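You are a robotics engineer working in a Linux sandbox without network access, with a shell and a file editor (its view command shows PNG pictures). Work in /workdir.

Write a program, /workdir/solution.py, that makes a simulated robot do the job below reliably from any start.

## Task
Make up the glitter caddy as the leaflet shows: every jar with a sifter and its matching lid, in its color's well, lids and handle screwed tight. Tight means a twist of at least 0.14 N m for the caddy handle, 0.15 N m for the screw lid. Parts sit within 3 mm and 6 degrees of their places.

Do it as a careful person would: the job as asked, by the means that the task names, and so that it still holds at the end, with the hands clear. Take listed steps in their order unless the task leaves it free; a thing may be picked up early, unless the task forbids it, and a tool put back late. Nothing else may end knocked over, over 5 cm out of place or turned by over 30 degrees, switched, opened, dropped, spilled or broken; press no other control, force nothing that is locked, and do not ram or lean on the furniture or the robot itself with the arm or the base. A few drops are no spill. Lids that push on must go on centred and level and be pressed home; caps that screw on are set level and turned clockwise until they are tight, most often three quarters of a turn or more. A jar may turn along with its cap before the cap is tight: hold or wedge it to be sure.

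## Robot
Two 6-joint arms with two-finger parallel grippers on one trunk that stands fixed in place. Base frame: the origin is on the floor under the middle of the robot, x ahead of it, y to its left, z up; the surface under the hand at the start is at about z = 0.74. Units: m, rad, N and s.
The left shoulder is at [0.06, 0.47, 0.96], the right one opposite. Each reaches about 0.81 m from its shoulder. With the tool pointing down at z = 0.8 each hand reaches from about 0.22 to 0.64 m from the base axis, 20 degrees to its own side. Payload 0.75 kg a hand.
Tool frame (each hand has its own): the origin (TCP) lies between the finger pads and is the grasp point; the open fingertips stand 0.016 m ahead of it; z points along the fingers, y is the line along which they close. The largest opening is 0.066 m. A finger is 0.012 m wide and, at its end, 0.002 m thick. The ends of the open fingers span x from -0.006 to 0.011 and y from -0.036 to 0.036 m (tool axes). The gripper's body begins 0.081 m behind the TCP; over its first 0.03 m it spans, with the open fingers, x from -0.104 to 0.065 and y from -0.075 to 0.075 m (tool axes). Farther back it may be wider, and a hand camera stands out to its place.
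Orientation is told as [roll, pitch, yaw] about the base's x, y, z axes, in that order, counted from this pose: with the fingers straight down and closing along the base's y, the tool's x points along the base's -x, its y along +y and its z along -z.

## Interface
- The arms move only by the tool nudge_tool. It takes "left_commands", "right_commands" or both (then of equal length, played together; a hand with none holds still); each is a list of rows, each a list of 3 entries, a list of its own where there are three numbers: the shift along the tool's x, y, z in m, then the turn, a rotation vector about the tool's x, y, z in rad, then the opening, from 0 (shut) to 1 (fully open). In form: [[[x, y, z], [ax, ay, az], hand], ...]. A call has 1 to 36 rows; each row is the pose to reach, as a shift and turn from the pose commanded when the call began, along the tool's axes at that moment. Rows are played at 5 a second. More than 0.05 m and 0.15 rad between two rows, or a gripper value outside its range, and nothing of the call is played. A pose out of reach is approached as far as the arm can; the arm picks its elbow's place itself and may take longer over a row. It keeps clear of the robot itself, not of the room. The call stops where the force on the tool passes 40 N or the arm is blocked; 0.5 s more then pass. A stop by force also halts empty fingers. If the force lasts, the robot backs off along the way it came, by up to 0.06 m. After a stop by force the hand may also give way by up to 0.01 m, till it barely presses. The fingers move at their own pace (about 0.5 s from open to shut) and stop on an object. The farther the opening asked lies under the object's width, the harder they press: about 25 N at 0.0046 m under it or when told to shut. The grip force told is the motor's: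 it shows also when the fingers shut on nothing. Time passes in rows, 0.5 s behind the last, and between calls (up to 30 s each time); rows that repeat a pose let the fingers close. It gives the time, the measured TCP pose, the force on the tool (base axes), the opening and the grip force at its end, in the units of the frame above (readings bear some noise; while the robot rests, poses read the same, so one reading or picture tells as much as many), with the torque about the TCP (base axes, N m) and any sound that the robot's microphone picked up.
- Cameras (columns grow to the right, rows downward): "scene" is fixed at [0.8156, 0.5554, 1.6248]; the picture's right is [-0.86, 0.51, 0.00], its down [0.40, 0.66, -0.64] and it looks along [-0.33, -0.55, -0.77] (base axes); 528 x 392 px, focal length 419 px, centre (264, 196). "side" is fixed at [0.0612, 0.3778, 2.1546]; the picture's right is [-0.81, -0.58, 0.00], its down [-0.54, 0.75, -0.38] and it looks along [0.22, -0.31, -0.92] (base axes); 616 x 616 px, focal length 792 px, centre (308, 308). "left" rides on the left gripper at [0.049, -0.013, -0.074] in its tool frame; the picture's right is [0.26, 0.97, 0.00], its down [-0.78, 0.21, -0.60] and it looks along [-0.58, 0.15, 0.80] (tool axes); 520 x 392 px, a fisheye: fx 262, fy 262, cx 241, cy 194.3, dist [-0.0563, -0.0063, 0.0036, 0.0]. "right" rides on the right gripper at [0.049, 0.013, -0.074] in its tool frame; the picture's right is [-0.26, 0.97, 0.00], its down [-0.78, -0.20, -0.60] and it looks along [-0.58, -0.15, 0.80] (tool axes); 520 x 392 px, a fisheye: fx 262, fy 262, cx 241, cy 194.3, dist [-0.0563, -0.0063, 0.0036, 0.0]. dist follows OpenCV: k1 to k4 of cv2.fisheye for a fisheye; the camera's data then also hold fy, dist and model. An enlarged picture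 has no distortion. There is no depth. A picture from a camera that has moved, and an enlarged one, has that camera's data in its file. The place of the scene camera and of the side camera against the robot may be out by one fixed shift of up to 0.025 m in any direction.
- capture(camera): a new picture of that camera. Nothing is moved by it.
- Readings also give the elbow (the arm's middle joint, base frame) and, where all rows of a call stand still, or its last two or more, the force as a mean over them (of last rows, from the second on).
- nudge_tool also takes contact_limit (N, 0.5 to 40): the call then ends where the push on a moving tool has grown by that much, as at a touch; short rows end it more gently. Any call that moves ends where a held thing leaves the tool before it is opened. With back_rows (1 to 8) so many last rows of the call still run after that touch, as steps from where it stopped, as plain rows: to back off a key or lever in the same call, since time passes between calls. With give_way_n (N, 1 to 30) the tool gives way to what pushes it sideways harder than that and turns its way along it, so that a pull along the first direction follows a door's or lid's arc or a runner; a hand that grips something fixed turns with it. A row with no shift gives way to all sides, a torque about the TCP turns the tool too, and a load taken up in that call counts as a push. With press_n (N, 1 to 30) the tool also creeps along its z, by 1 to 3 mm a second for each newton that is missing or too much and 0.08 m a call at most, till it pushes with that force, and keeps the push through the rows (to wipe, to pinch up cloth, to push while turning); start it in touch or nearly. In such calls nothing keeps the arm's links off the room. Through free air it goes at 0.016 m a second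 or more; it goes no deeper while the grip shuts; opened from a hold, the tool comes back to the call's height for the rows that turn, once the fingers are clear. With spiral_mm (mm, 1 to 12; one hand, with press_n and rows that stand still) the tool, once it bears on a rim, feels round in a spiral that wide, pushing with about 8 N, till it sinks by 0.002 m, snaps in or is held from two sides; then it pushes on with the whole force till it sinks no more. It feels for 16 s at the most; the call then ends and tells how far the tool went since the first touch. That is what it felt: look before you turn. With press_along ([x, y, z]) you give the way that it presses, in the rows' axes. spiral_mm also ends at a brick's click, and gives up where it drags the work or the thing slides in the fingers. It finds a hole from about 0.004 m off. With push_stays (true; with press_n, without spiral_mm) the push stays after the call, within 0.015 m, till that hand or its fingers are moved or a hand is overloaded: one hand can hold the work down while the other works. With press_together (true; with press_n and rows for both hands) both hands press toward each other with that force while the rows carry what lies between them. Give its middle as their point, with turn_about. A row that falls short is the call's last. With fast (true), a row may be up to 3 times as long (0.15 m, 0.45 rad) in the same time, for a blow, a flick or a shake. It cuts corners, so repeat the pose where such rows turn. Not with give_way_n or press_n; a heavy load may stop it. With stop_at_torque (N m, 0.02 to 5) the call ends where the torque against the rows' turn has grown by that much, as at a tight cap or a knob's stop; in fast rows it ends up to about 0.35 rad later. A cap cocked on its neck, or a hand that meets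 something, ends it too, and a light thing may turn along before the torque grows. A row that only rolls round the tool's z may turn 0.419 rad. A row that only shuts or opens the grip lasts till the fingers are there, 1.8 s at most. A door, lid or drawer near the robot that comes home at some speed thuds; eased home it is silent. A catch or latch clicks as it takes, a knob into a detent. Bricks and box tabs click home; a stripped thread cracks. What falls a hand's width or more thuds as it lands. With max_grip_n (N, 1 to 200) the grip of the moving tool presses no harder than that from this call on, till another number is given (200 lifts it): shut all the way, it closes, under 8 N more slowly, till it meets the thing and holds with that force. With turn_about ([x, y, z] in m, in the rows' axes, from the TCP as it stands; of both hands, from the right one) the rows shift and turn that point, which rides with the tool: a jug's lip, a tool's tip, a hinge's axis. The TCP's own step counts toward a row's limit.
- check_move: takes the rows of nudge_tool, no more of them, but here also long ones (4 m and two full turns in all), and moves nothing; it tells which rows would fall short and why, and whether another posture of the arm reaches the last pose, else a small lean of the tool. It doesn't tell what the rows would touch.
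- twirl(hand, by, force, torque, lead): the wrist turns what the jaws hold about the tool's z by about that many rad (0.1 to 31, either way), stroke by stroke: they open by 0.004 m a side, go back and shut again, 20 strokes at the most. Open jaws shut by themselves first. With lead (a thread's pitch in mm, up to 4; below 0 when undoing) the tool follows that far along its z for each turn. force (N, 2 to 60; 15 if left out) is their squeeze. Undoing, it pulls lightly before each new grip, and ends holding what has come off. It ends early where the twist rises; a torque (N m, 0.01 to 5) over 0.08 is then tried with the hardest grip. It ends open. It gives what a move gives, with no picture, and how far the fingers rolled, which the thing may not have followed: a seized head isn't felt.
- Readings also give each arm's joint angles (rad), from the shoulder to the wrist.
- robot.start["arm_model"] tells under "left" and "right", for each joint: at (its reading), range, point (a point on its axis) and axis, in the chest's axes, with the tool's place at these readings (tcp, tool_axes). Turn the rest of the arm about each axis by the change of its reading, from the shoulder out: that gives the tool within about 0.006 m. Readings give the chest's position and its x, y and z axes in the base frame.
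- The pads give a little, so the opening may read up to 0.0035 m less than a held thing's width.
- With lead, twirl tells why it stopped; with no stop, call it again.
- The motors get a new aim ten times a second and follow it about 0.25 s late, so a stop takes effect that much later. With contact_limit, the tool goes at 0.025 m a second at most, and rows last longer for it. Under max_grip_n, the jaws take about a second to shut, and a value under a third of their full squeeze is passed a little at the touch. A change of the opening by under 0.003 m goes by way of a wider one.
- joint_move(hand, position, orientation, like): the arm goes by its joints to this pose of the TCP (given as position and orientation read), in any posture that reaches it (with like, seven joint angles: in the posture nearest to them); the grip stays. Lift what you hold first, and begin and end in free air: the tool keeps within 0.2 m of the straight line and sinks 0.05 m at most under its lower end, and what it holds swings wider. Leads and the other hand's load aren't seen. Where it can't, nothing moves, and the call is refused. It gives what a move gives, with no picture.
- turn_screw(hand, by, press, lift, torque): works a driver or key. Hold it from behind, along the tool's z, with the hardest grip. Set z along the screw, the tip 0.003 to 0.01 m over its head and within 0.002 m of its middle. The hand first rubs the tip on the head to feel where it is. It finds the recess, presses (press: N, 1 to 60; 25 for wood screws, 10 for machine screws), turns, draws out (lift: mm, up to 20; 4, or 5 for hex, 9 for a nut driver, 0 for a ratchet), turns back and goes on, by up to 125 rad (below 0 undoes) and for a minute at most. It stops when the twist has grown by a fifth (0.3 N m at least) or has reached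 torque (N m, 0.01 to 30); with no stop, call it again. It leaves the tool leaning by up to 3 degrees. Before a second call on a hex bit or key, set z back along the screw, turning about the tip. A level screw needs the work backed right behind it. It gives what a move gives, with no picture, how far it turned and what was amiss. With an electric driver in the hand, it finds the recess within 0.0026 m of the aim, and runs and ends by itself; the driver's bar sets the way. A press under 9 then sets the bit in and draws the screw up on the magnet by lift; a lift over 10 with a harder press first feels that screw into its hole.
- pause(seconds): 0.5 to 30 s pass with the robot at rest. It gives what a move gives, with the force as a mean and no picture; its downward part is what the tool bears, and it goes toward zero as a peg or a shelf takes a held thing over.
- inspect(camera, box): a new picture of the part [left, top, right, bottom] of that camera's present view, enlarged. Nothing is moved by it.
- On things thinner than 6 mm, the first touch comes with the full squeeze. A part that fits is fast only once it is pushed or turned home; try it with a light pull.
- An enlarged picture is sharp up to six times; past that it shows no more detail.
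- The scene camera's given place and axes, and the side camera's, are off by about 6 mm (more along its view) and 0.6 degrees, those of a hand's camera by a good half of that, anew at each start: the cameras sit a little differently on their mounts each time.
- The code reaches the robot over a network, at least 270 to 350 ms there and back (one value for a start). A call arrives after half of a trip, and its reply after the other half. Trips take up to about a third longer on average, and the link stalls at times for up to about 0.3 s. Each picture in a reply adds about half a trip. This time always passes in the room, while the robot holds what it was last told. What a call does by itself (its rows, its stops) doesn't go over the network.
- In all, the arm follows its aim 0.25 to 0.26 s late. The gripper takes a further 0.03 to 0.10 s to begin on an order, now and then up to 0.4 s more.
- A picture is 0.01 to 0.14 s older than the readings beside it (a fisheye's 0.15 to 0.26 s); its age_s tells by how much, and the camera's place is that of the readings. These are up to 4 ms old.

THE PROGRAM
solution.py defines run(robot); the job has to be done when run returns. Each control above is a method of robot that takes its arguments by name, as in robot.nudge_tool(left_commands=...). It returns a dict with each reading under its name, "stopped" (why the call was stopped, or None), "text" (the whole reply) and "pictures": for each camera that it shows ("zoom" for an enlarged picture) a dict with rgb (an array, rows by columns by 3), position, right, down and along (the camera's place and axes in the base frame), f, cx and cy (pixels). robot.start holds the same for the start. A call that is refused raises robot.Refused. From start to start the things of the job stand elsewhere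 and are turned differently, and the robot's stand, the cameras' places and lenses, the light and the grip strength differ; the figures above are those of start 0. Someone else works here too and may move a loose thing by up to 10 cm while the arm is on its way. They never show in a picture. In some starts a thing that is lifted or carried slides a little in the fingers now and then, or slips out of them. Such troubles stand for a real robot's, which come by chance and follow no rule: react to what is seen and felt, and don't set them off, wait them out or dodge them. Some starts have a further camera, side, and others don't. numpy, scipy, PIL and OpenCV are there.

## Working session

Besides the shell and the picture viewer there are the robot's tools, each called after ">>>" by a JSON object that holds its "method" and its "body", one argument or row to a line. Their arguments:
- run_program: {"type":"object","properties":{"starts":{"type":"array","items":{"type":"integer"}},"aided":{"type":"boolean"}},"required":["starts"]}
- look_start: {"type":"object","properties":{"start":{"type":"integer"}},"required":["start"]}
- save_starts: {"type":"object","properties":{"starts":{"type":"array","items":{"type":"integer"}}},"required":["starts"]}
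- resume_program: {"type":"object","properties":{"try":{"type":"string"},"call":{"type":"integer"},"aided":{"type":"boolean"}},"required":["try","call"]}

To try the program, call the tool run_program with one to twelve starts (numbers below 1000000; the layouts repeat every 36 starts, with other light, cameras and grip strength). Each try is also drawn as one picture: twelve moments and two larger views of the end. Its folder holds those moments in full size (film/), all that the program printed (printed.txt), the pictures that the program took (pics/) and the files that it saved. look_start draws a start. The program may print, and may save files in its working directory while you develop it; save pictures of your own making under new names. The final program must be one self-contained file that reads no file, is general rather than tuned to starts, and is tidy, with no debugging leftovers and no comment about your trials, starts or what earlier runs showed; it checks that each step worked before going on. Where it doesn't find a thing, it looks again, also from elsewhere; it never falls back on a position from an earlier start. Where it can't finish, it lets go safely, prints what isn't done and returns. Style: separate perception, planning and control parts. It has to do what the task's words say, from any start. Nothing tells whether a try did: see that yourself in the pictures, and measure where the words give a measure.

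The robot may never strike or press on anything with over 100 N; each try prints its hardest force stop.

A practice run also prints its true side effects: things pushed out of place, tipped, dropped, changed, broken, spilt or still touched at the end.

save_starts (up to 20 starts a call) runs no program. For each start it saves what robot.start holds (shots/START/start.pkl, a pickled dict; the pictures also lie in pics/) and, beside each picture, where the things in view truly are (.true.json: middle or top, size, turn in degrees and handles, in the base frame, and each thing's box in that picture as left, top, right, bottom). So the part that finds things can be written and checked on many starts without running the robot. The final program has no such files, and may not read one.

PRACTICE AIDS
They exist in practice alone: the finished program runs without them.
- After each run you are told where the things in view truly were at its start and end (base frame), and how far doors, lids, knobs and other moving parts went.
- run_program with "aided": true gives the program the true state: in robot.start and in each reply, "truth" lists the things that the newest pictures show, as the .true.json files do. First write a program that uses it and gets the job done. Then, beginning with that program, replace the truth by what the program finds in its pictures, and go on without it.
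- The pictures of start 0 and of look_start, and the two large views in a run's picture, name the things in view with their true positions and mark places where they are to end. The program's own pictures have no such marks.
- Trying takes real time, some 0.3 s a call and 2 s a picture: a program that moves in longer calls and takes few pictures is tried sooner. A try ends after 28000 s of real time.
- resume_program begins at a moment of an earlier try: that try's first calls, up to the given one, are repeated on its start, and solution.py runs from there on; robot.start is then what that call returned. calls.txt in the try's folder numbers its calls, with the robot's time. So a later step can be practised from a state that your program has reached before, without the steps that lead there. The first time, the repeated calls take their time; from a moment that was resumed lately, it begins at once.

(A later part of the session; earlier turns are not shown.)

View /workdir/runs/059_start791/film.png

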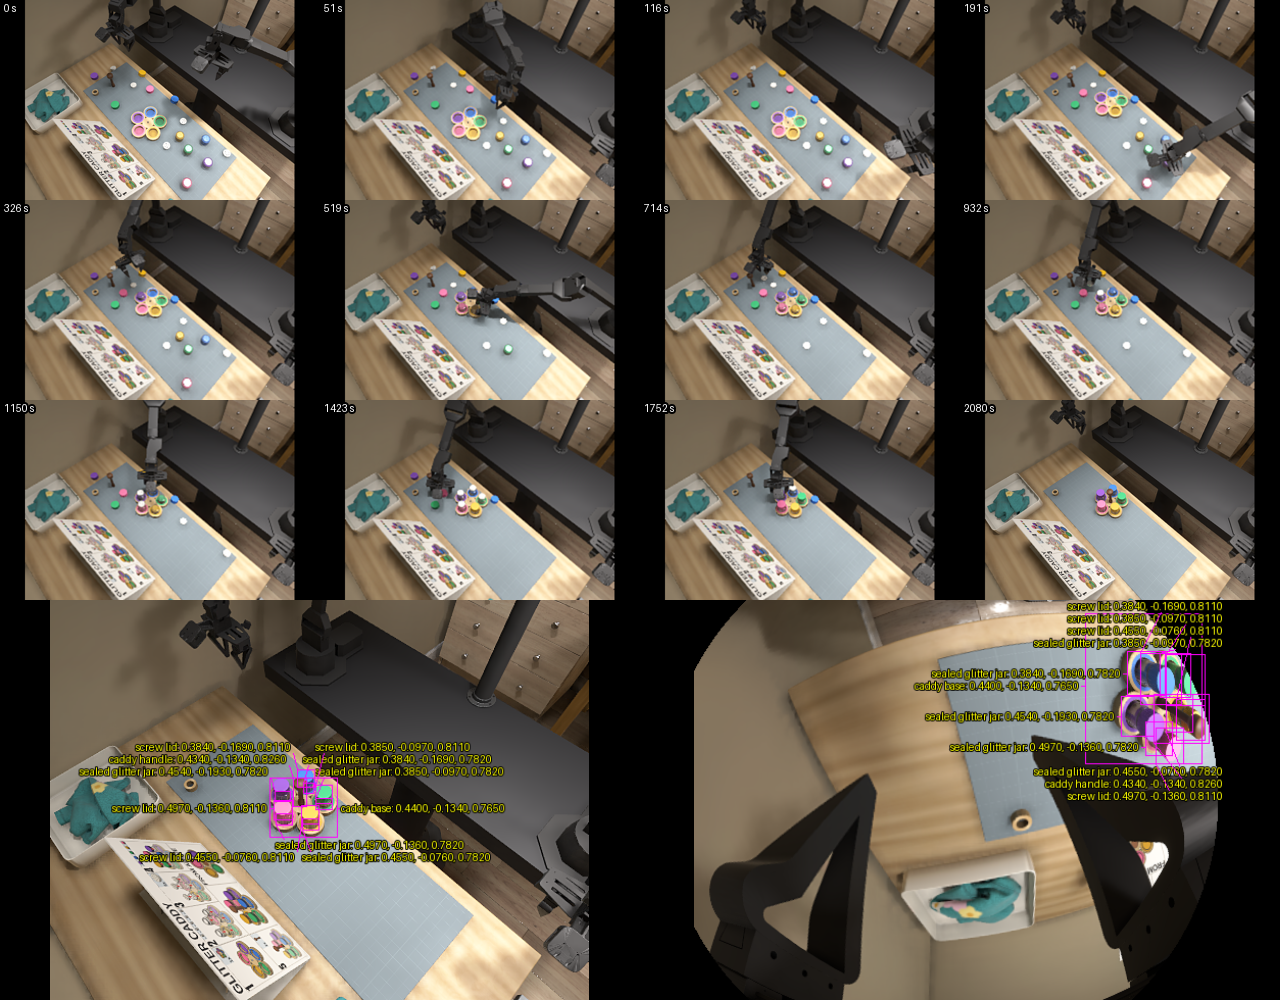

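>>> {"method": "run_program", "body": {
  "starts": [314159,271828,606060,48211,820417,97533]
}}

```text
start 314159: the program ran to its end; ended at 1403 s after 723 calls; force stops 0; side effects: none; picture: runs/060_start314159/film.png
truly, at the start (base frame, m): caddy base middle [0.536, -0.05, 0.765], turned -90.0 degrees; sifter middle [0.476, 0.292, 0.756], turned 50.0 degrees; sealed glitter jar middle [0.371, 0.231, 0.776], turned -98.0 degrees; sifter middle [0.595, -0.236, 0.756], turned 104.0 degrees; sealed glitter jar middle [0.523, 0.096, 0.776], turned 108.0 degrees; sifter middle [0.404, -0.022, 0.756], turned 92.0 degrees; sealed glitter jar middle [0.467, 0.201, 0.776], turned -38.0 degrees; sifter middle [0.503, -0.245, 0.756], turned -7.0 degrees; sealed glitter jar middle [0.601, 0.317, 0.776], turned 85.0 degrees; sifter middle [0.539, -0.536, 0.748], turned 113.0 degrees; sealed glitter jar middle [0.314, 0.083, 0.772], turned -111.0 degrees; caddy handle middle [0.403, -0.541, 0.754], turned -174.0 degrees; screw lid middle [0.51, -0.427, 0.759], turned 159.0 degrees; screw lid middle [0.653, -0.338, 0.759], turned -50.0 degrees; screw lid middle [0.417, -0.195, 0.759], turned -6.0 degrees; screw lid middle [0.319, -0.212, 0.756], turned -97.0 degrees
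truly, at the end (base frame, m): caddy base middle [0.426, -0.113, 0.765], turned -91.0 degrees; sifter middle [0.372, -0.075, 0.812], turned 161.0 degrees; sealed glitter jar middle [0.482, -0.113, 0.782], turned 92.0 degrees; sifter middle [0.37, -0.147, 0.812], turned -89.0 degrees; sealed glitter jar middle [0.441, -0.054, 0.782], turned -123.0 degrees; sifter middle [0.482, -0.113, 0.812], turned -118.0 degrees; sealed glitter jar middle [0.372, -0.075, 0.782], turned 77.0 degrees; sifter middle [0.44, -0.054, 0.812], turned 150.0 degrees; sealed glitter jar middle [0.37, -0.147, 0.782], turned 119.0 degrees; sifter middle [0.438, -0.172, 0.812], turned -72.0 degrees; sealed glitter jar middle [0.438, -0.171, 0.782], turned -25.0 degrees; caddy handle middle [0.42, -0.113, 0.826], turned 42.0 degrees; screw lid middle [0.482, -0.113, 0.811], turned -127.0 degrees; screw lid middle [0.441, -0.054, 0.811], turned -47.0 degrees; screw lid middle [0.372, -0.075, 0.811], turned -18.0 degrees; screw lid middle [0.37, -0.147, 0.811], turned 57.0 degrees

start 271828: the program ran to its end; ended at 1238 s after 629 calls; force stops 0; side effects: none; picture: runs/060_start271828/film.png
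truly, at the start (base frame, m): caddy base middle [0.486, -0.05, 0.765], turned -90.0 degrees; sifter middle [0.379, 0.371, 0.756], turned 127.0 degrees; sealed glitter jar middle [0.515, 0.244, 0.776], turned -54.0 degrees; sifter middle [0.278, 0.335, 0.753], turned -101.0 degrees; sealed glitter jar middle [0.389, 0.108, 0.776], turned 146.0 degrees; sifter middle [0.586, -0.184, 0.756], turned 6.0 degrees; sealed glitter jar middle [0.376, 0.282, 0.776], turned 57.0 degrees; sifter middle [0.383, -0.324, 0.756], turned 172.0 degrees; sealed glitter jar middle [0.336, 0.031, 0.776], turned -127.0 degrees; sifter middle [0.278, -0.234, 0.753], turned 57.0 degrees; sealed glitter jar middle [0.307, 0.259, 0.776], turned 0.0 degrees; caddy handle middle [0.554, -0.529, 0.796], turned -107.0 degrees; screw lid middle [0.287, -0.393, 0.759], turned -69.0 degrees; screw lid middle [0.602, -0.337, 0.759], turned 100.0 degrees; screw lid middle [0.399, -0.461, 0.759], turned 49.0 degrees; screw lid middle [0.547, -0.447, 0.759], turned -168.0 degrees
truly, at the end (base frame, m): caddy base middle [0.397, -0.093, 0.765], turned -91.0 degrees; sifter middle [0.413, -0.034, 0.812], turned 20.0 degrees; sealed glitter jar middle [0.453, -0.094, 0.782], turned -57.0 degrees; sifter middle [0.343, -0.053, 0.812], turned 94.0 degrees; sealed glitter jar middle [0.413, -0.033, 0.782], turned -80.0 degrees; sifter middle [0.454, -0.093, 0.812], turned 152.0 degrees; sealed glitter jar middle [0.343, -0.053, 0.782], turned 150.0 degrees; sifter middle [0.411, -0.151, 0.812], turned -42.0 degrees; sealed glitter jar middle [0.341, -0.127, 0.782], turned -6.0 degrees; sifter middle [0.341, -0.127, 0.812], turned 175.0 degrees; sealed glitter jar middle [0.41, -0.151, 0.782], turned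 -124.0 degrees; caddy handle middle [0.391, -0.093, 0.826], turned 155.0 degrees; screw lid middle [0.453, -0.094, 0.811], turned 146.0 degrees; screw lid middle [0.413, -0.033, 0.811], turned 139.0 degrees; screw lid middle [0.343, -0.053, 0.811], turned -76.0 degrees; screw lid middle [0.341, -0.127, 0.811], turned 20.0 degrees

start 606060: the program ran to its end; ended at 1532 s after 764 calls; force stops 0; side effects: none; picture: runs/060_start606060/film.png
truly, at the start (base frame, m): caddy base middle [0.536, -0.05, 0.765], turned -90.0 degrees; sifter middle [0.542, 0.376, 0.756], turned -60.0 degrees; sealed glitter jar middle [0.38, 0.257, 0.776], turned -104.0 degrees; sifter middle [0.409, 0.131, 0.756], turned 63.0 degrees; sealed glitter jar middle [0.479, 0.093, 0.776], turned 16.0 degrees; sifter middle [0.3, -0.011, 0.748], turned -166.0 degrees; sealed glitter jar middle [0.457, 0.228, 0.776], turned -31.0 degrees; sifter middle [0.442, -0.18, 0.756], turned 96.0 degrees; sealed glitter jar middle [0.369, 0.395, 0.773], turned -144.0 degrees; sifter middle [0.569, -0.425, 0.756], turned 164.0 degrees; sealed glitter jar middle [0.6, 0.135, 0.776], turned -2.0 degrees; caddy handle middle [0.697, -0.455, 0.794], turned 138.0 degrees; screw lid middle [0.33, -0.282, 0.758], turned -80.0 degrees; screw lid middle [0.476, -0.344, 0.759], turned -43.0 degrees; screw lid middle [0.411, -0.437, 0.759], turned -151.0 degrees; screw lid middle [0.337, -0.199, 0.759], turned 49.0 degrees
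truly, at the end (base frame, m): caddy base middle [0.426, -0.118, 0.765], turned -93.0 degrees; sifter middle [0.441, -0.059, 0.812], turned 6.0 degrees; sealed glitter jar middle [0.482, -0.12, 0.782], turned 16.0 degrees; sifter middle [0.372, -0.078, 0.812], turned -86.0 degrees; sealed glitter jar middle [0.442, -0.06, 0.782], turned 125.0 degrees; sifter middle [0.368, -0.151, 0.812], turned 174.0 degrees; sealed glitter jar middle [0.372, -0.078, 0.782], turned 170.0 degrees; sifter middle [0.482, -0.12, 0.812], turned -115.0 degrees; sealed glitter jar middle [0.368, -0.15, 0.782], turned 46.0 degrees; sealed glitter jar middle [0.436, -0.177, 0.782], turned -34.0 degrees; caddy handle middle [0.42, -0.118, 0.826], turned 33.0 degrees; screw lid middle [0.482, -0.12, 0.811], turned 65.0 degrees; screw lid middle [0.442, -0.06, 0.811], turned 163.0 degrees; screw lid middle [0.372, -0.078, 0.811], turned 177.0 degrees; screw lid middle [0.368, -0.15, 0.811], turned -112.0 degrees; screw lid middle [0.436, -0.177, 0.811], turned -62.0 degrees

start 48211: the program ran to its end; ended at 1679 s after 806 calls; force stops 2, the hardest at 40 N; side effects: none; picture: runs/060_start48211/film.png
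truly, at the start (base frame, m): caddy base middle [0.536, -0.05, 0.765], turned -90.0 degrees; sifter middle [0.56, 0.242, 0.756], turned -94.0 degrees; sealed glitter jar middle [0.486, 0.138, 0.776], turned 165.0 degrees; sifter middle [0.325, 0.12, 0.752], turned 102.0 degrees; sealed glitter jar middle [0.528, 0.443, 0.768], turned -165.0 degrees; sifter middle [0.626, 0.097, 0.756], turned 51.0 degrees; sealed glitter jar middle [0.341, 0.374, 0.776], turned 128.0 degrees; sifter middle [0.466, -0.405, 0.756], turned 54.0 degrees; sealed glitter jar middle [0.63, 0.227, 0.776], turned 164.0 degrees; sifter middle [0.681, -0.353, 0.749], turned 3.0 degrees; sealed glitter jar middle [0.35, 0.297, 0.776], turned 76.0 degrees; caddy handle middle [0.303, -0.276, 0.796], turned -117.0 degrees; screw lid middle [0.386, -0.321, 0.759], turned 159.0 degrees; screw lid middle [0.422, -0.221, 0.759], turned 71.0 degrees; screw lid middle [0.339, -0.416, 0.759], turned 34.0 degrees; screw lid middle [0.535, -0.489, 0.757], turned 72.0 degrees
truly, at the end (base frame, m): caddy base middle [0.427, -0.119, 0.765], turned -88.0 degrees; sifter middle [0.439, -0.06, 0.812], turned -141.0 degrees; sealed glitter jar middle [0.483, -0.117, 0.782], turned 132.0 degrees; sifter middle [0.37, -0.084, 0.812], turned -23.0 degrees; sealed glitter jar middle [0.439, -0.059, 0.782], turned 128.0 degrees; sifter middle [0.372, -0.157, 0.812], turned 177.0 degrees; sealed glitter jar middle [0.371, -0.083, 0.782], turned -12.0 degrees; sifter middle [0.483, -0.118, 0.812], turned 84.0 degrees; sealed glitter jar middle [0.373, -0.156, 0.782], turned -140.0 degrees; sifter middle [0.443, -0.178, 0.812], turned 57.0 degrees; sealed glitter jar middle [0.443, -0.177, 0.782], turned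 38.0 degrees; caddy handle middle [0.421, -0.119, 0.826], turned 41.0 degrees; screw lid middle [0.483, -0.117, 0.811], turned -141.0 degrees; screw lid middle [0.439, -0.059, 0.811], turned 42.0 degrees; screw lid middle [0.371, -0.083, 0.811], turned -114.0 degrees; screw lid middle [0.373, -0.156, 0.811], turned 8.0 degrees

start 820417: the program ran to its end; ended at 1039 s after 384 calls; force stops 0; side effects: none; picture: runs/060_start820417/film.png
truly, at the start (base frame, m): caddy base middle [0.536, -0.05, 0.765], turned -90.0 degrees; sifter middle [0.634, 0.151, 0.756], turned -127.0 degrees; sealed glitter jar middle [0.518, 0.376, 0.776], turned -121.0 degrees; sifter middle [0.326, -0.257, 0.753], turned 94.0 degrees; sealed glitter jar middle [0.313, 0.284, 0.772], turned 153.0 degrees; sifter middle [0.365, 0.195, 0.756], turned -134.0 degrees; sealed glitter jar middle [0.393, 0.431, 0.762], turned -3.0 degrees; sifter middle [0.387, -0.094, 0.756], turned -86.0 degrees; sealed glitter jar middle [0.491, 0.236, 0.776], turned 21.0 degrees; sifter middle [0.446, -0.216, 0.756], turned 141.0 degrees; sealed glitter jar middle [0.539, 0.134, 0.776], turned -153.0 degrees; caddy handle middle [0.654, -0.388, 0.804], turned -5.0 degrees; screw lid middle [0.371, -0.359, 0.759], turned -28.0 degrees; screw lid middle [0.518, -0.403, 0.759], turned 63.0 degrees; screw lid middle [0.566, -0.325, 0.759], turned -140.0 degrees; screw lid middle [0.644, -0.47, 0.759], turned -67.0 degrees
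truly, at the end (base frame, m): caddy base middle [0.429, -0.151, 0.765], turned -90.0 degrees; sifter middle [0.634, 0.151, 0.756], turned -127.0 degrees; sealed glitter jar middle [0.518, 0.376, 0.776], turned -121.0 degrees; sifter middle [0.326, -0.257, 0.753], turned 94.0 degrees; sealed glitter jar middle [0.313, 0.284, 0.772], turned 153.0 degrees; sifter middle [0.365, 0.195, 0.756], turned -134.0 degrees; sealed glitter jar middle [0.393, 0.431, 0.762], turned -3.0 degrees; sifter middle [0.437, -0.404, 0.756], turned -112.0 degrees; sealed glitter jar middle [0.491, 0.236, 0.776], turned 21.0 degrees; sifter middle [0.476, -0.315, 0.756], turned 126.0 degrees; sealed glitter jar middle [0.539, 0.134, 0.776], turned -153.0 degrees; caddy handle middle [0.654, -0.388, 0.804], turned -5.0 degrees; screw lid middle [0.371, -0.359, 0.759], turned -28.0 degrees; screw lid middle [0.518, -0.403, 0.759], turned 63.0 degrees; screw lid middle [0.566, -0.325, 0.759], turned -140.0 degrees; screw lid middle [0.644, -0.47, 0.759], turned -67.0 degrees
Stopped: too many tries with the jar for the purple well. Not done: lid for the pink well, lid for the gold well, lid for the green well, lid for the blue well, lid for the purple well, jar for the pink well, jar for the gold well, jar for the green well, jar for the blue well, jar for the purple well, sifter for the blue well, sifter for the pink well, sifter for the purple well, sifter for the gold well, sifter for the green well, handle

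start 97533: the program ran to its end; ended at 1383 s after 717 calls; force stops 0; side effects: none; picture: runs/060_start97533/film.png
truly, at the start (base frame, m): caddy base middle [0.486, 0.0, 0.765], turned -90.0 degrees; sifter middle [0.421, 0.361, 0.756], turned 28.0 degrees; sealed glitter jar middle [0.526, 0.35, 0.776], turned 116.0 degrees; sifter middle [0.269, -0.219, 0.749], turned 44.0 degrees; sealed glitter jar middle [0.431, 0.446, 0.773], turned 27.0 degrees; sifter middle [0.269, 0.196, 0.749], turned -80.0 degrees; sealed glitter jar middle [0.469, 0.256, 0.776], turned 111.0 degrees; sifter middle [0.546, -0.289, 0.756], turned 6.0 degrees; sealed glitter jar middle [0.333, 0.272, 0.776], turned 101.0 degrees; sifter middle [0.385, -0.227, 0.756], turned -14.0 degrees; sealed glitter jar middle [0.354, 0.402, 0.776], turned -107.0 degrees; caddy handle middle [0.607, -0.387, 0.804], turned -73.0 degrees; screw lid middle [0.431, -0.29, 0.759], turned -169.0 degrees; screw lid middle [0.538, -0.411, 0.759], turned 59.0 degrees; screw lid middle [0.324, -0.028, 0.759], turned -116.0 degrees; screw lid middle [0.625, -0.265, 0.757], turned -161.0 degrees
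truly, at the end (base frame, m): caddy base middle [0.385, -0.076, 0.765], turned -92.0 degrees; sifter middle [0.4, -0.016, 0.812], turned -178.0 degrees; sealed glitter jar middle [0.442, -0.076, 0.782], turned 79.0 degrees; sifter middle [0.328, -0.109, 0.812], turned -94.0 degrees; sealed glitter jar middle [0.401, -0.017, 0.782], turned 67.0 degrees; sifter middle [0.33, -0.035, 0.812], turned -96.0 degrees; sealed glitter jar middle [0.331, -0.036, 0.782], turned 68.0 degrees; sifter middle [0.397, -0.134, 0.812], turned 28.0 degrees; sealed glitter jar middle [0.328, -0.109, 0.782], turned -59.0 degrees; sifter middle [0.442, -0.076, 0.812], turned 128.0 degrees; sealed glitter jar middle [0.397, -0.134, 0.782], turned -38.0 degrees; caddy handle middle [0.379, -0.075, 0.826], turned 115.0 degrees; screw lid middle [0.442, -0.076, 0.811], turned 28.0 degrees; screw lid middle [0.401, -0.017, 0.811], turned 111.0 degrees; screw lid middle [0.331, -0.036, 0.811], turned 74.0 degrees; screw lid middle [0.328, -0.109, 0.811], turned 157.0 degrees
```

View /workdir/runs/060_start820417/film.png

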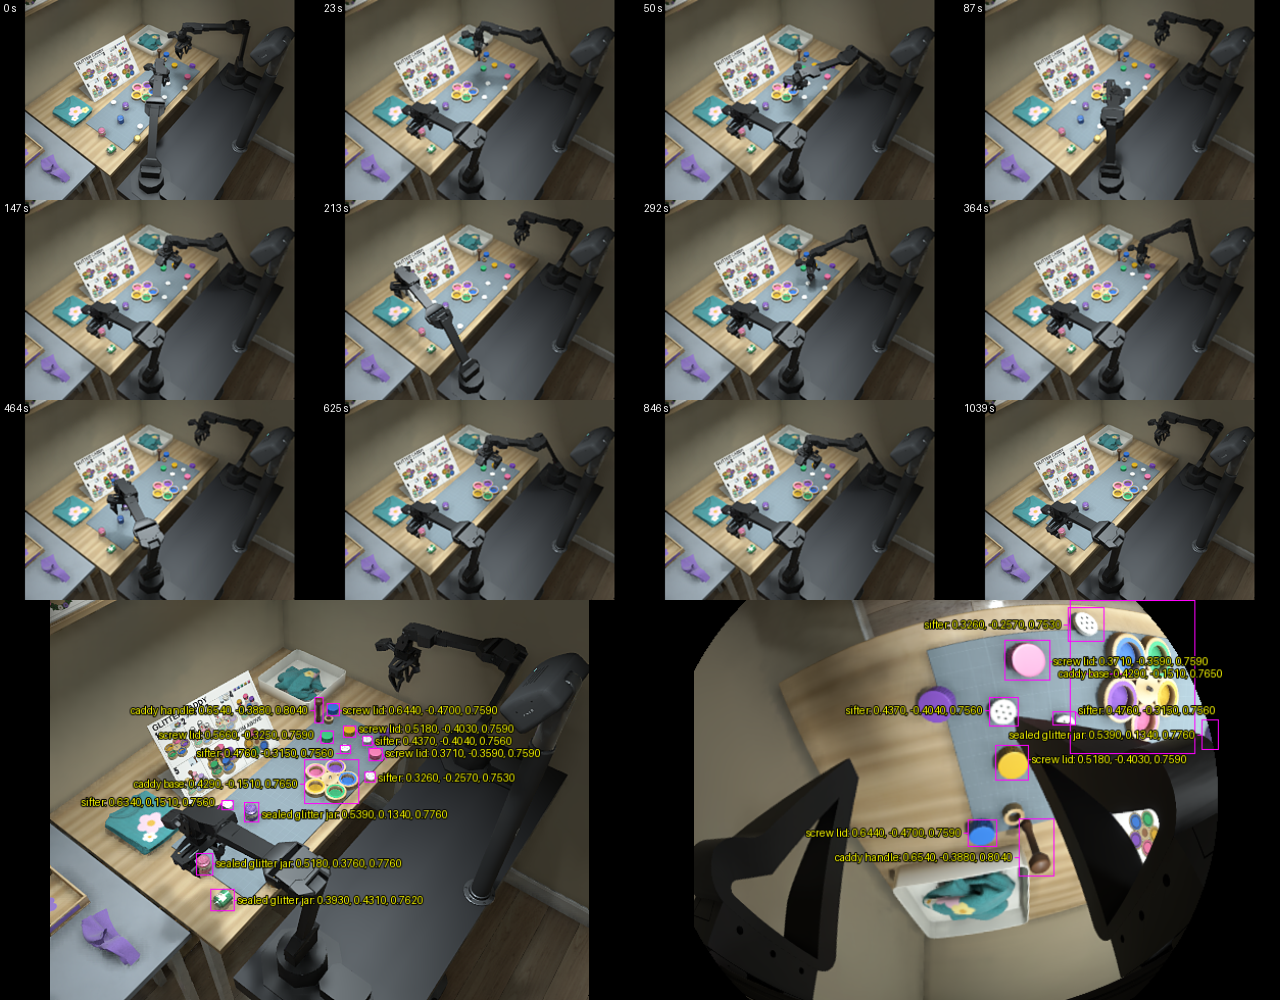

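```bash
cd /workdir && cat build.sh && wc -l src/*.py && cat runs/060_start820417/printed.txt && ls runs/060_start820417/pics | wc -l && cat tools/mark.sh && cat tools/ed.py
```

```text
#!/bin/sh
cd /workdir; cat src/*.py > solution.py; [ "$1" = final ] || cat tools/spy.py >> solution.py; python -m py_compile solution.py
    18 src/00_head.py
   107 src/10_geometry.py
   109 src/20_parts.py
    26 src/22_gripper.py
   110 src/30_view.py
   207 src/32_fit.py
   130 src/36_table.py
    17 src/37_caddy.py
   256 src/38_locate.py
    93 src/44_calibration.py
    86 src/50_chain.py
   314 src/60_plan.py
   223 src/70_arm.py
   172 src/75_scout.py
   269 src/80_work.py
    79 src/90_job.py
  2216 total
Stopped: too many tries with the jar for the purple well. Not done: lid for the pink well, lid for the gold well, lid for the green well, lid for the blue well, lid for the purple well, jar for the pink well, jar for the gold well, jar for the green well, jar for the blue well, jar for the purple well, sifter for the blue well, sifter for the pink well, sifter for the purple well, sifter for the gold well, sifter for the green well, handle
338
#!/bin/sh
cd /workdir; t=$(awk -v n=$2 '$1=="#"n||$1==n||$1==n":"' runs/$1/calls.txt | grep -o "[0-9]*\.[0-9]*" | head -1); echo "$1 $2 $t" | tee resume.txt
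import glob as _g
def _f(f): return '/workdir/'+f if '.' in f else _g.glob('/workdir/src/'+f+'*')[0]
def sub(f,a,b):
    f=_f(f);s=open(f).read(); assert s.count(a)==1,(f,a,s.count(a)); open(f,'w').write(s.replace(a,b,1))
def between(f,a,b,new):
    f=_f(f);s=open(f).read();i=s.index(a);j=s.index(b,i+1) if b else len(s);open(f,'w').write(s[:i]+new+s[j:])
```

```bash
cd /workdir && cat src/90_job.py src/80_work.py
```

```text
# ======================================================================
# Control: the job
# ======================================================================

class Job:
    TRIES = 22  # steps and recoveries for each part, and for the caddy

    def __init__(self, robot):
        self.world = World()
        self.hands = Hands(robot, self.world)
        self.planner = Planner(self.world, {side: arm.chain for side, arm in self.hands.arms.items()})
        self.scout = Scout(self.hands, self.world)
        self.handler = Handler(self.hands, self.world, self.planner, self.scout)
        self.tries = Counter()

    def assemble(self):
        while self.world.mat is None:
            self._attempt("first look", self.scout.get_bearings)
        self._attempt("first look", self.scout.find, self.world.parts)
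        self._keep_caddy_in_reach()
        sequence = self.planner.sequence()
        while True:
            if part := next((part for part in sequence if not part.done), None):
                self._keep_caddy_in_reach()
                self._attempt(part, self.handler.tighten if part.placed else self.handler.transfer, part)
            elif self._attempt("last look", self.scout.check_result):
                return

    def wind_up(self):
        """Puts down whatever is still held and takes the hands away."""
        for step in (self.handler.clear, self.hands.park):
            for _ in range(3):
                with suppress(Setback):
                    step(self.hands.working)
                    break

    def _keep_caddy_in_reach(self):
        while not (self.planner.caddy_in_reach() or any(part.placed for part in self.world.parts)):
            self._attempt("caddy", self._fetch_caddy)

    def _fetch_caddy(self):
        track = self.planner.caddy_track()
        for part in self.planner.in_the_way(track):
            self.handler.transfer(part, track)
        if not self.planner.in_the_way(track):
            self.handler.drag_caddy(track[-1])

    def _attempt(self, subject, step, *arguments):
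        """Takes a step and tells whether it worked; if not, gets ready for another try."""
        self.tries[subject] += 1
        if self.tries[subject] > self.TRIES:
            raise Setback(f"too many tries with the {subject}")
        try:
            step(*arguments)
            return True
        except Setback as setback:
            self.tries[subject] += setback.penalty
            self._attempt(subject, self._recover)
            return False

    def _recover(self):
        world, arm, part = self.world, self.hands.working, self.handler.subject
        if world.mat is None:
            return
        site = world.caddy.p if part is None or part.whereabouts is None else part.whereabouts
        self.handler.clear(arm)
        if norm(level(site - world.caddy.p)) < 2 * CADDY_RADIUS:
            self.scout.find_caddy_again(arm)
        self.scout.look_round(arm, level(site) + UP * MAT_TOP)


def run(robot):
    job = Job(robot)
    try:
        job.assemble()
    except Setback as setback:
        print(f"Stopped: {setback}. Not done:", ", ".join(str(part) for part in job.world.parts if not part.done))
    finally:
        job.wind_up()
# ======================================================================
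# Control: handling the parts
# ======================================================================

@dataclass(frozen=True)
class Thread:
    catch: float  # the height over the seat at which it catches
    strokes: int  # of the wrist, after the first, till it is home
    torque: float
    press: float  # keeps the jar or the caddy from turning along in the last twist
    pace: float  # of that twist, in rad a row


@dataclass(frozen=True)
class Fitting:
    """How a part goes into its place; heights are over its seat."""
    rim: float  # where it lands if it is far off centre
    stages: tuple  # the heights to aim for in turn, each with the one that has to be reached and the play to jiggle in
    bare: float  # how much of its foot the fingers have to leave free
    thread: Thread = None


FITTINGS = {
    JAR: Fitting(0.017, ((0.011, 0.015, 0.0), (0.0, 0.005, 0.0)), 0.012),
    SIFTER: Fitting(0.0056, ((-0.001, 0.0027, 0.0),), 0.0033),
    LID: Fitting(0.021, ((0.015, 0.019, 0.0), (0.0035, 0.0075, 0.005)), 0.0, Thread(0.005, 2, 0.15, 21.0, 0.03)),
    HANDLE: Fitting(0.012, ((0.006, 0.01, 0.0),), 0.07, Thread(0.004, 4, 0.14, 8.0, 0.015)),
}


class Handler:
    """Picks parts up, sets them down or in, and screws them tight."""

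    START_ROLL, END_ROLL = -2.6, 2.2  # the wrist's angles in a full stroke
    FIRM_ROLL = -0.2  # here the fingers bear the most pressing before they slide

    def __init__(self, hands, world, planner, scout):
        self.hands, self.world, self.planner, self.scout = hands, world, planner, scout
        self.subject = None  # the part that was last worked on, or None for the caddy

    def transfer(self, part, keep_out=None):
        """Takes a part to its seat or, where one grasp can't do that, to a better spot."""
        self.subject, thread = part, FITTINGS[part.shape].thread
        self.scout.locate(part)
        if thread and self.world.sits(part, thread.catch):
            part.placed = True
        elif self.world.sits(part):
            self.world.settle(part)
        else:
            self._carry(part, keep_out)

    def _carry(self, part, keep_out):
        plan = self.planner.transfer(part, keep_out)
        if plan is None:
            raise Setback(f"the {part} is out of reach")
        if keep_out is None and (blocker := self.planner.blocker(part, plan.grasp)):
            inward = unit(level(self.hands.arms[plan.grasp.side].chain.shoulder - part.pose.p))
            self.transfer(blocker, [self.world.caddy.p, part.pose.p, part.pose.p + 0.06 * inward])
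            return
        arm = self.pick(part, plan.grasp)
        if not plan.seats:
            self.put_down(arm, plan.goal)
        elif FITTINGS[part.shape].thread:
            self.start_thread(arm)
        else:
            self.set_in(arm)

    def pick(self, part, grasp):
        """Looks at a part from close by, then grasps and lifts it."""
        arm = self.hands.take(grasp.side)
        arm.opening = 1.0
        self.planner.failed.append(grasp.tool)
        self.hands.travel(arm, grasp.tool @ STAND_OFF @ Pose(p=[0.02 * (grasp.tool.z[2] < -0.95), 0, 0]))
        self.scout.spot(arm, part)
        self._close_on(arm, part.shape, grasp.hold, brought_to(grasp.tool, grasp.hold, part.pose), grasp.gap)
        arm.hold = arm.first_hold = centred(arm.pose.inverse() @ part.pose, part.shape)
        arm.load = part
        arm.move(arm.pose.raised(LIFT))
        self.planner.failed.clear()
        self.scout.check_hold(arm)
        return arm

    def _close_on(self, arm, shape, hold, grasp, gap=None):
        if norm(arm.pose.p - grasp.p) > 0.03:
            arm.opening = (gap or open_gap(shape, hold, ROOM_TO_GRASP)) / FULL_GAP
            arm.move(grasp.shifted(-0.037 * grasp.z))
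        arm.line_up(grasp.shifted(-0.001 * grasp.z), grasp.z, 0.0012)
        arm.move(grasp, 0.01)
        if norm(arm.pose.p - grasp.p) > 0.012:
            self.planner.failed += [grasp] * 3
            arm.move(grasp @ STAND_OFF)
            raise Setback(f"the way to the {shape.name} is blocked")
        arm.grip(0.0)
        if not arm.holds(shape.width(hold)):
            raise Setback(f"the fingers missed the {shape.name}")

    def _bring_over(self, arm, goal, height):
        """Carries the load up to the goal, and looks at it again if it has slid on the way.

        Returns a picture of both and the tool's pose at the goal."""
        part = arm.load
        foot, obstacles = goal.p - UP * part.shape.depth(goal.z), Obstacles(self.world, part, *self.world.under(part))
        for closeness in (0.45, 0.15, 0.3):
            roll = self.START_ROLL if FITTINGS[part.shape].thread else arm.joints[5]
            stance = self.planner.release(part, arm.side, arm.hold, goal, obstacles, roll)
            if stance is None or stance.cost > 2 * Planner.TOLERABLE:
                raise Setback(f"the {part} can't be set down as it is held")
            self.planner.failed.append(stance.tool)
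            self.hands.travel(arm, peeping_pose(arm.eye, stance.tool.raised(height), foot, closeness))
            self.planner.failed.pop()
            view = arm.zoom([foot, part.spot], 0.04)
            if self.scout.check_hold(arm, view):
                break
        return view, stance.tool

    def put_down(self, arm, goal):
        """Sets the load on the mat."""
        part = arm.load
        _, tool = self._bring_over(arm, goal, 0.04)
        tool = brought_to(tool, arm.hold, goal)
        arm.move(tool.raised(0.012))
        arm.move(tool.raised(max(-0.001, MAT_TOP - np.min((tool @ finger_skins(arm.gap))[..., 2]))), 0.006)
        self._leave(arm)
        self.scout.spot(arm, part)

    def _leave(self, arm):
        arm.let_go()
        arm.move(arm.pose.raised(LIFT))

    def insert(self, arm):
        """Lowers the load into or onto its seat, with a new look each time that it lands on a rim."""
        world, part = self.world, arm.load
        fitting, under = FITTINGS[part.shape], world.under(part)
        top = max([other.cloud[:, 2].max() for other in world.parts if other.placed] + [world.caddy.p[2] + STUD.length])
        for shift in (np.zeros(3), np.zeros(3), *0.001 * circle(3)):
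            seat = world.seat(part)
            view, tool = self._bring_over(arm, seat, top + 0.014 + part.shape.length / 2 - seat.p[2])
            self.scout.check_caddy([view])
            if part.shape is LID and world.hangs_on(part, view, fitting.thread.catch):
                under[0].pose = world.seat(under[0])  # the thread caught as the lid was drawn back: both go into the well
            elif self._holds_badly(arm):
                raise Setback(f"the {part} sits badly in the fingers")
            elif under:
                self.scout.centre(view, under[-1])
                shift = shift + 0.6 * level(under[-1].pose.p - under[0].pose.p)
            if self._lower(arm, brought_to(tool, arm.hold, world.seat(part).shifted(shift))):
                return
        self.clear(arm)
        self.subject = under[-1] if under else None  # what it goes into may be out of place
        if under:
            under[-1].lose()
        raise Setback(f"the {part} didn't go in")

    @staticmethod
    def _holds_badly(arm):
        """Whether the load is too far askew for its thread, or so deep in the fingers that they would land first."""
        shape, fitting = arm.load.shape, FITTINGS[arm.load.shape]
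        askew = norm(arm.hold.z[:2]) > 0.08 or norm(level(arm.hold @ (UP * shape.grip))) > 0.0045
        bare = np.min(arm.hold.inverse() @ finger_skins(arm.gap) @ UP) + shape.length / 2
        return bare < fitting.bare or (askew and fitting.thread is not None)

    @staticmethod
    def _lower(arm, home):
        """Lowers the load past each rim in turn; False, and back above them, if it landed on one."""
        fitting, foot = FITTINGS[arm.load.shape], arm.hold @ (-UP * arm.load.shape.length / 2)
        arm.move(home.raised(max(arm.pose.p[2] - home.p[2] - 0.004, fitting.rim + 0.012)))
        arm.line_up(home.raised(fitting.rim + 0.001), -UP, 0.0006, foot)
        for aim, limit, play in fitting.stages:
            arm.move(home.raised(aim), 0.005)
            if not arm.jiggle_down(home.p[2] + limit, play):
                arm.move(home.raised(fitting.rim + 0.01))
                return False
        return True

    def set_in(self, arm):
        """Puts a jar or a sifter in its place."""
        self.insert(arm)
        self._finish(arm)

    def _finish(self, arm):
        part = arm.load
        self._leave(arm)
        part.pose = self.world.seat(part)
        self.scout.confirm([arm.zoom(part.ends, 0.05)], [part])

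    def start_thread(self, arm):
        self.insert(arm)
        arm.load.placed = True
        self._run_down(arm, self.END_ROLL)
        arm.let_go()

    @staticmethod
    def _run_down(arm, roll):
        """One light stroke up to an angle of the wrist; True if the thread came home with a rise of the torque."""
        return arm.twist(min(4.8, roll - arm.joints[5]), 0.145, 4.0, 0.12)

    def tighten(self, part):
        """Runs a lid or the handle home, stroke by stroke, and twists it tight."""
        arm, thread = self.hands.take(SCREWING_SIDE), FITTINGS[part.shape].thread
        self.subject, harder = part, 0.0
        for stroke in range(1 - thread.strokes, 7):  # counted from the one that should bring it home
            self._take_anew(arm, part)
            found = part.pose
            if not self._run_down(arm, self.END_ROLL if stroke < 0 else self.FIRM_ROLL) and stroke < 0:
                arm.let_go()
                continue
            press, margin = min(thread.press, 8.0 + 0.4 * arm.squeeze) + harder, np.interp(stroke, [0, 5], [0.04, 0.015])
            met = arm.twist(0.38, thread.pace, press, thread.torque + margin)
            slide = self.world.seat(part).p[2] - part.pose.p[2]
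            if met and slide < 0.01:  # any further down, the fingers may be turning the jar instead
                self._finish(arm)
                return
            harder = min(harder + (2.0 if slide < 0.005 else -1.0), 4.0)
            self._leave(arm)
            part.pose = found
        raise Setback(f"the {part} didn't get tight")

    def _take_anew(self, arm, part):
        """Grips a part on its thread with the wrist wound back."""
        world, hold = self.world, holding(part.shape, 0.0)
        if norm(arm.pose @ hold.p - part.pose.p) < 0.02:
            arm.roll_to(self.START_ROLL)
        else:
            obstacles = Obstacles(world, part, *world.under(part))
            stance = self.planner.release(part, arm.side, hold, Pose(p=part.pose.p), obstacles, self.START_ROLL)
            if stance is None:
                raise Setback(f"the {part} is out of reach")
            self.hands.travel(arm, stance.tool.raised(0.045))
        self.scout.measure([arm.zoom(part.ends, 0.036)], part)
        if part.pose.p[2] > world.seat(part).p[2] + FITTINGS[part.shape].thread.catch + 0.003:
            part.placed = False
            arm.move(arm.pose.raised(LIFT))
            raise Setback(f"the {part} hasn't caught its thread")
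        self._close_on(arm, part.shape, hold, brought_to(arm.pose, hold, Pose(p=part.pose.p)))
        arm.load, arm.hold = part, hold

    def drag_caddy(self, station):
        """Slides the caddy over the mat by its stud."""
        world, arm = self.world, self.hands.take(SCREWING_SIDE)
        self.subject = None
        stud, obstacles = Pose(p=world.caddy.p + UP * STUD.length / 2), Obstacles(world, STUD, above=0.0)
        stances = [best_stance(arm.chain, STUD, stud, holding(STUD, slant), ROOM_TO_GRASP, obstacles) for slant in SLANTS]
        stance = min(filter(None, stances), key=lambda stance: stance.cost, default=None)
        if stance is None:
            raise Setback("the caddy is out of reach")
        self.hands.travel(arm, stance.tool.shifted(-0.08 * stance.tool.z))
        self.scout.check_caddy([arm.zoom(world.caddy.p, CADDY_RADIUS)])
        grasp = stance.tool.shifted(level(world.caddy.p - stud.p))
        self._close_on(arm, STUD, stance.tool.inverse() @ stud, grasp)
        for share in (0.9, 1.0):
            arm.move(grasp.shifted(share * level(station - world.caddy.p)), 0.012)
        world.move_caddy(world.caddy.shifted(level(arm.pose.p - grasp.p)))
        arm.relax()
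        self._leave(arm)
        self.scout.find_caddy_again(arm)

    def clear(self, arm):
        """Empties a hand after a setback, without dropping anything, and lifts it away."""
        if arm.load and not arm.load.placed:
            arm.move(arm.pose.raised(0.02))
            self.scout.check_hold(arm)
            goal = self.planner.put_down(arm.load, arm.side, arm.hold)
            if goal is None:
                raise Setback(f"there is no place to put the {arm.load} down")
            self.put_down(arm, goal)
        elif arm.opening == 0.0:
            self._leave(arm)
```

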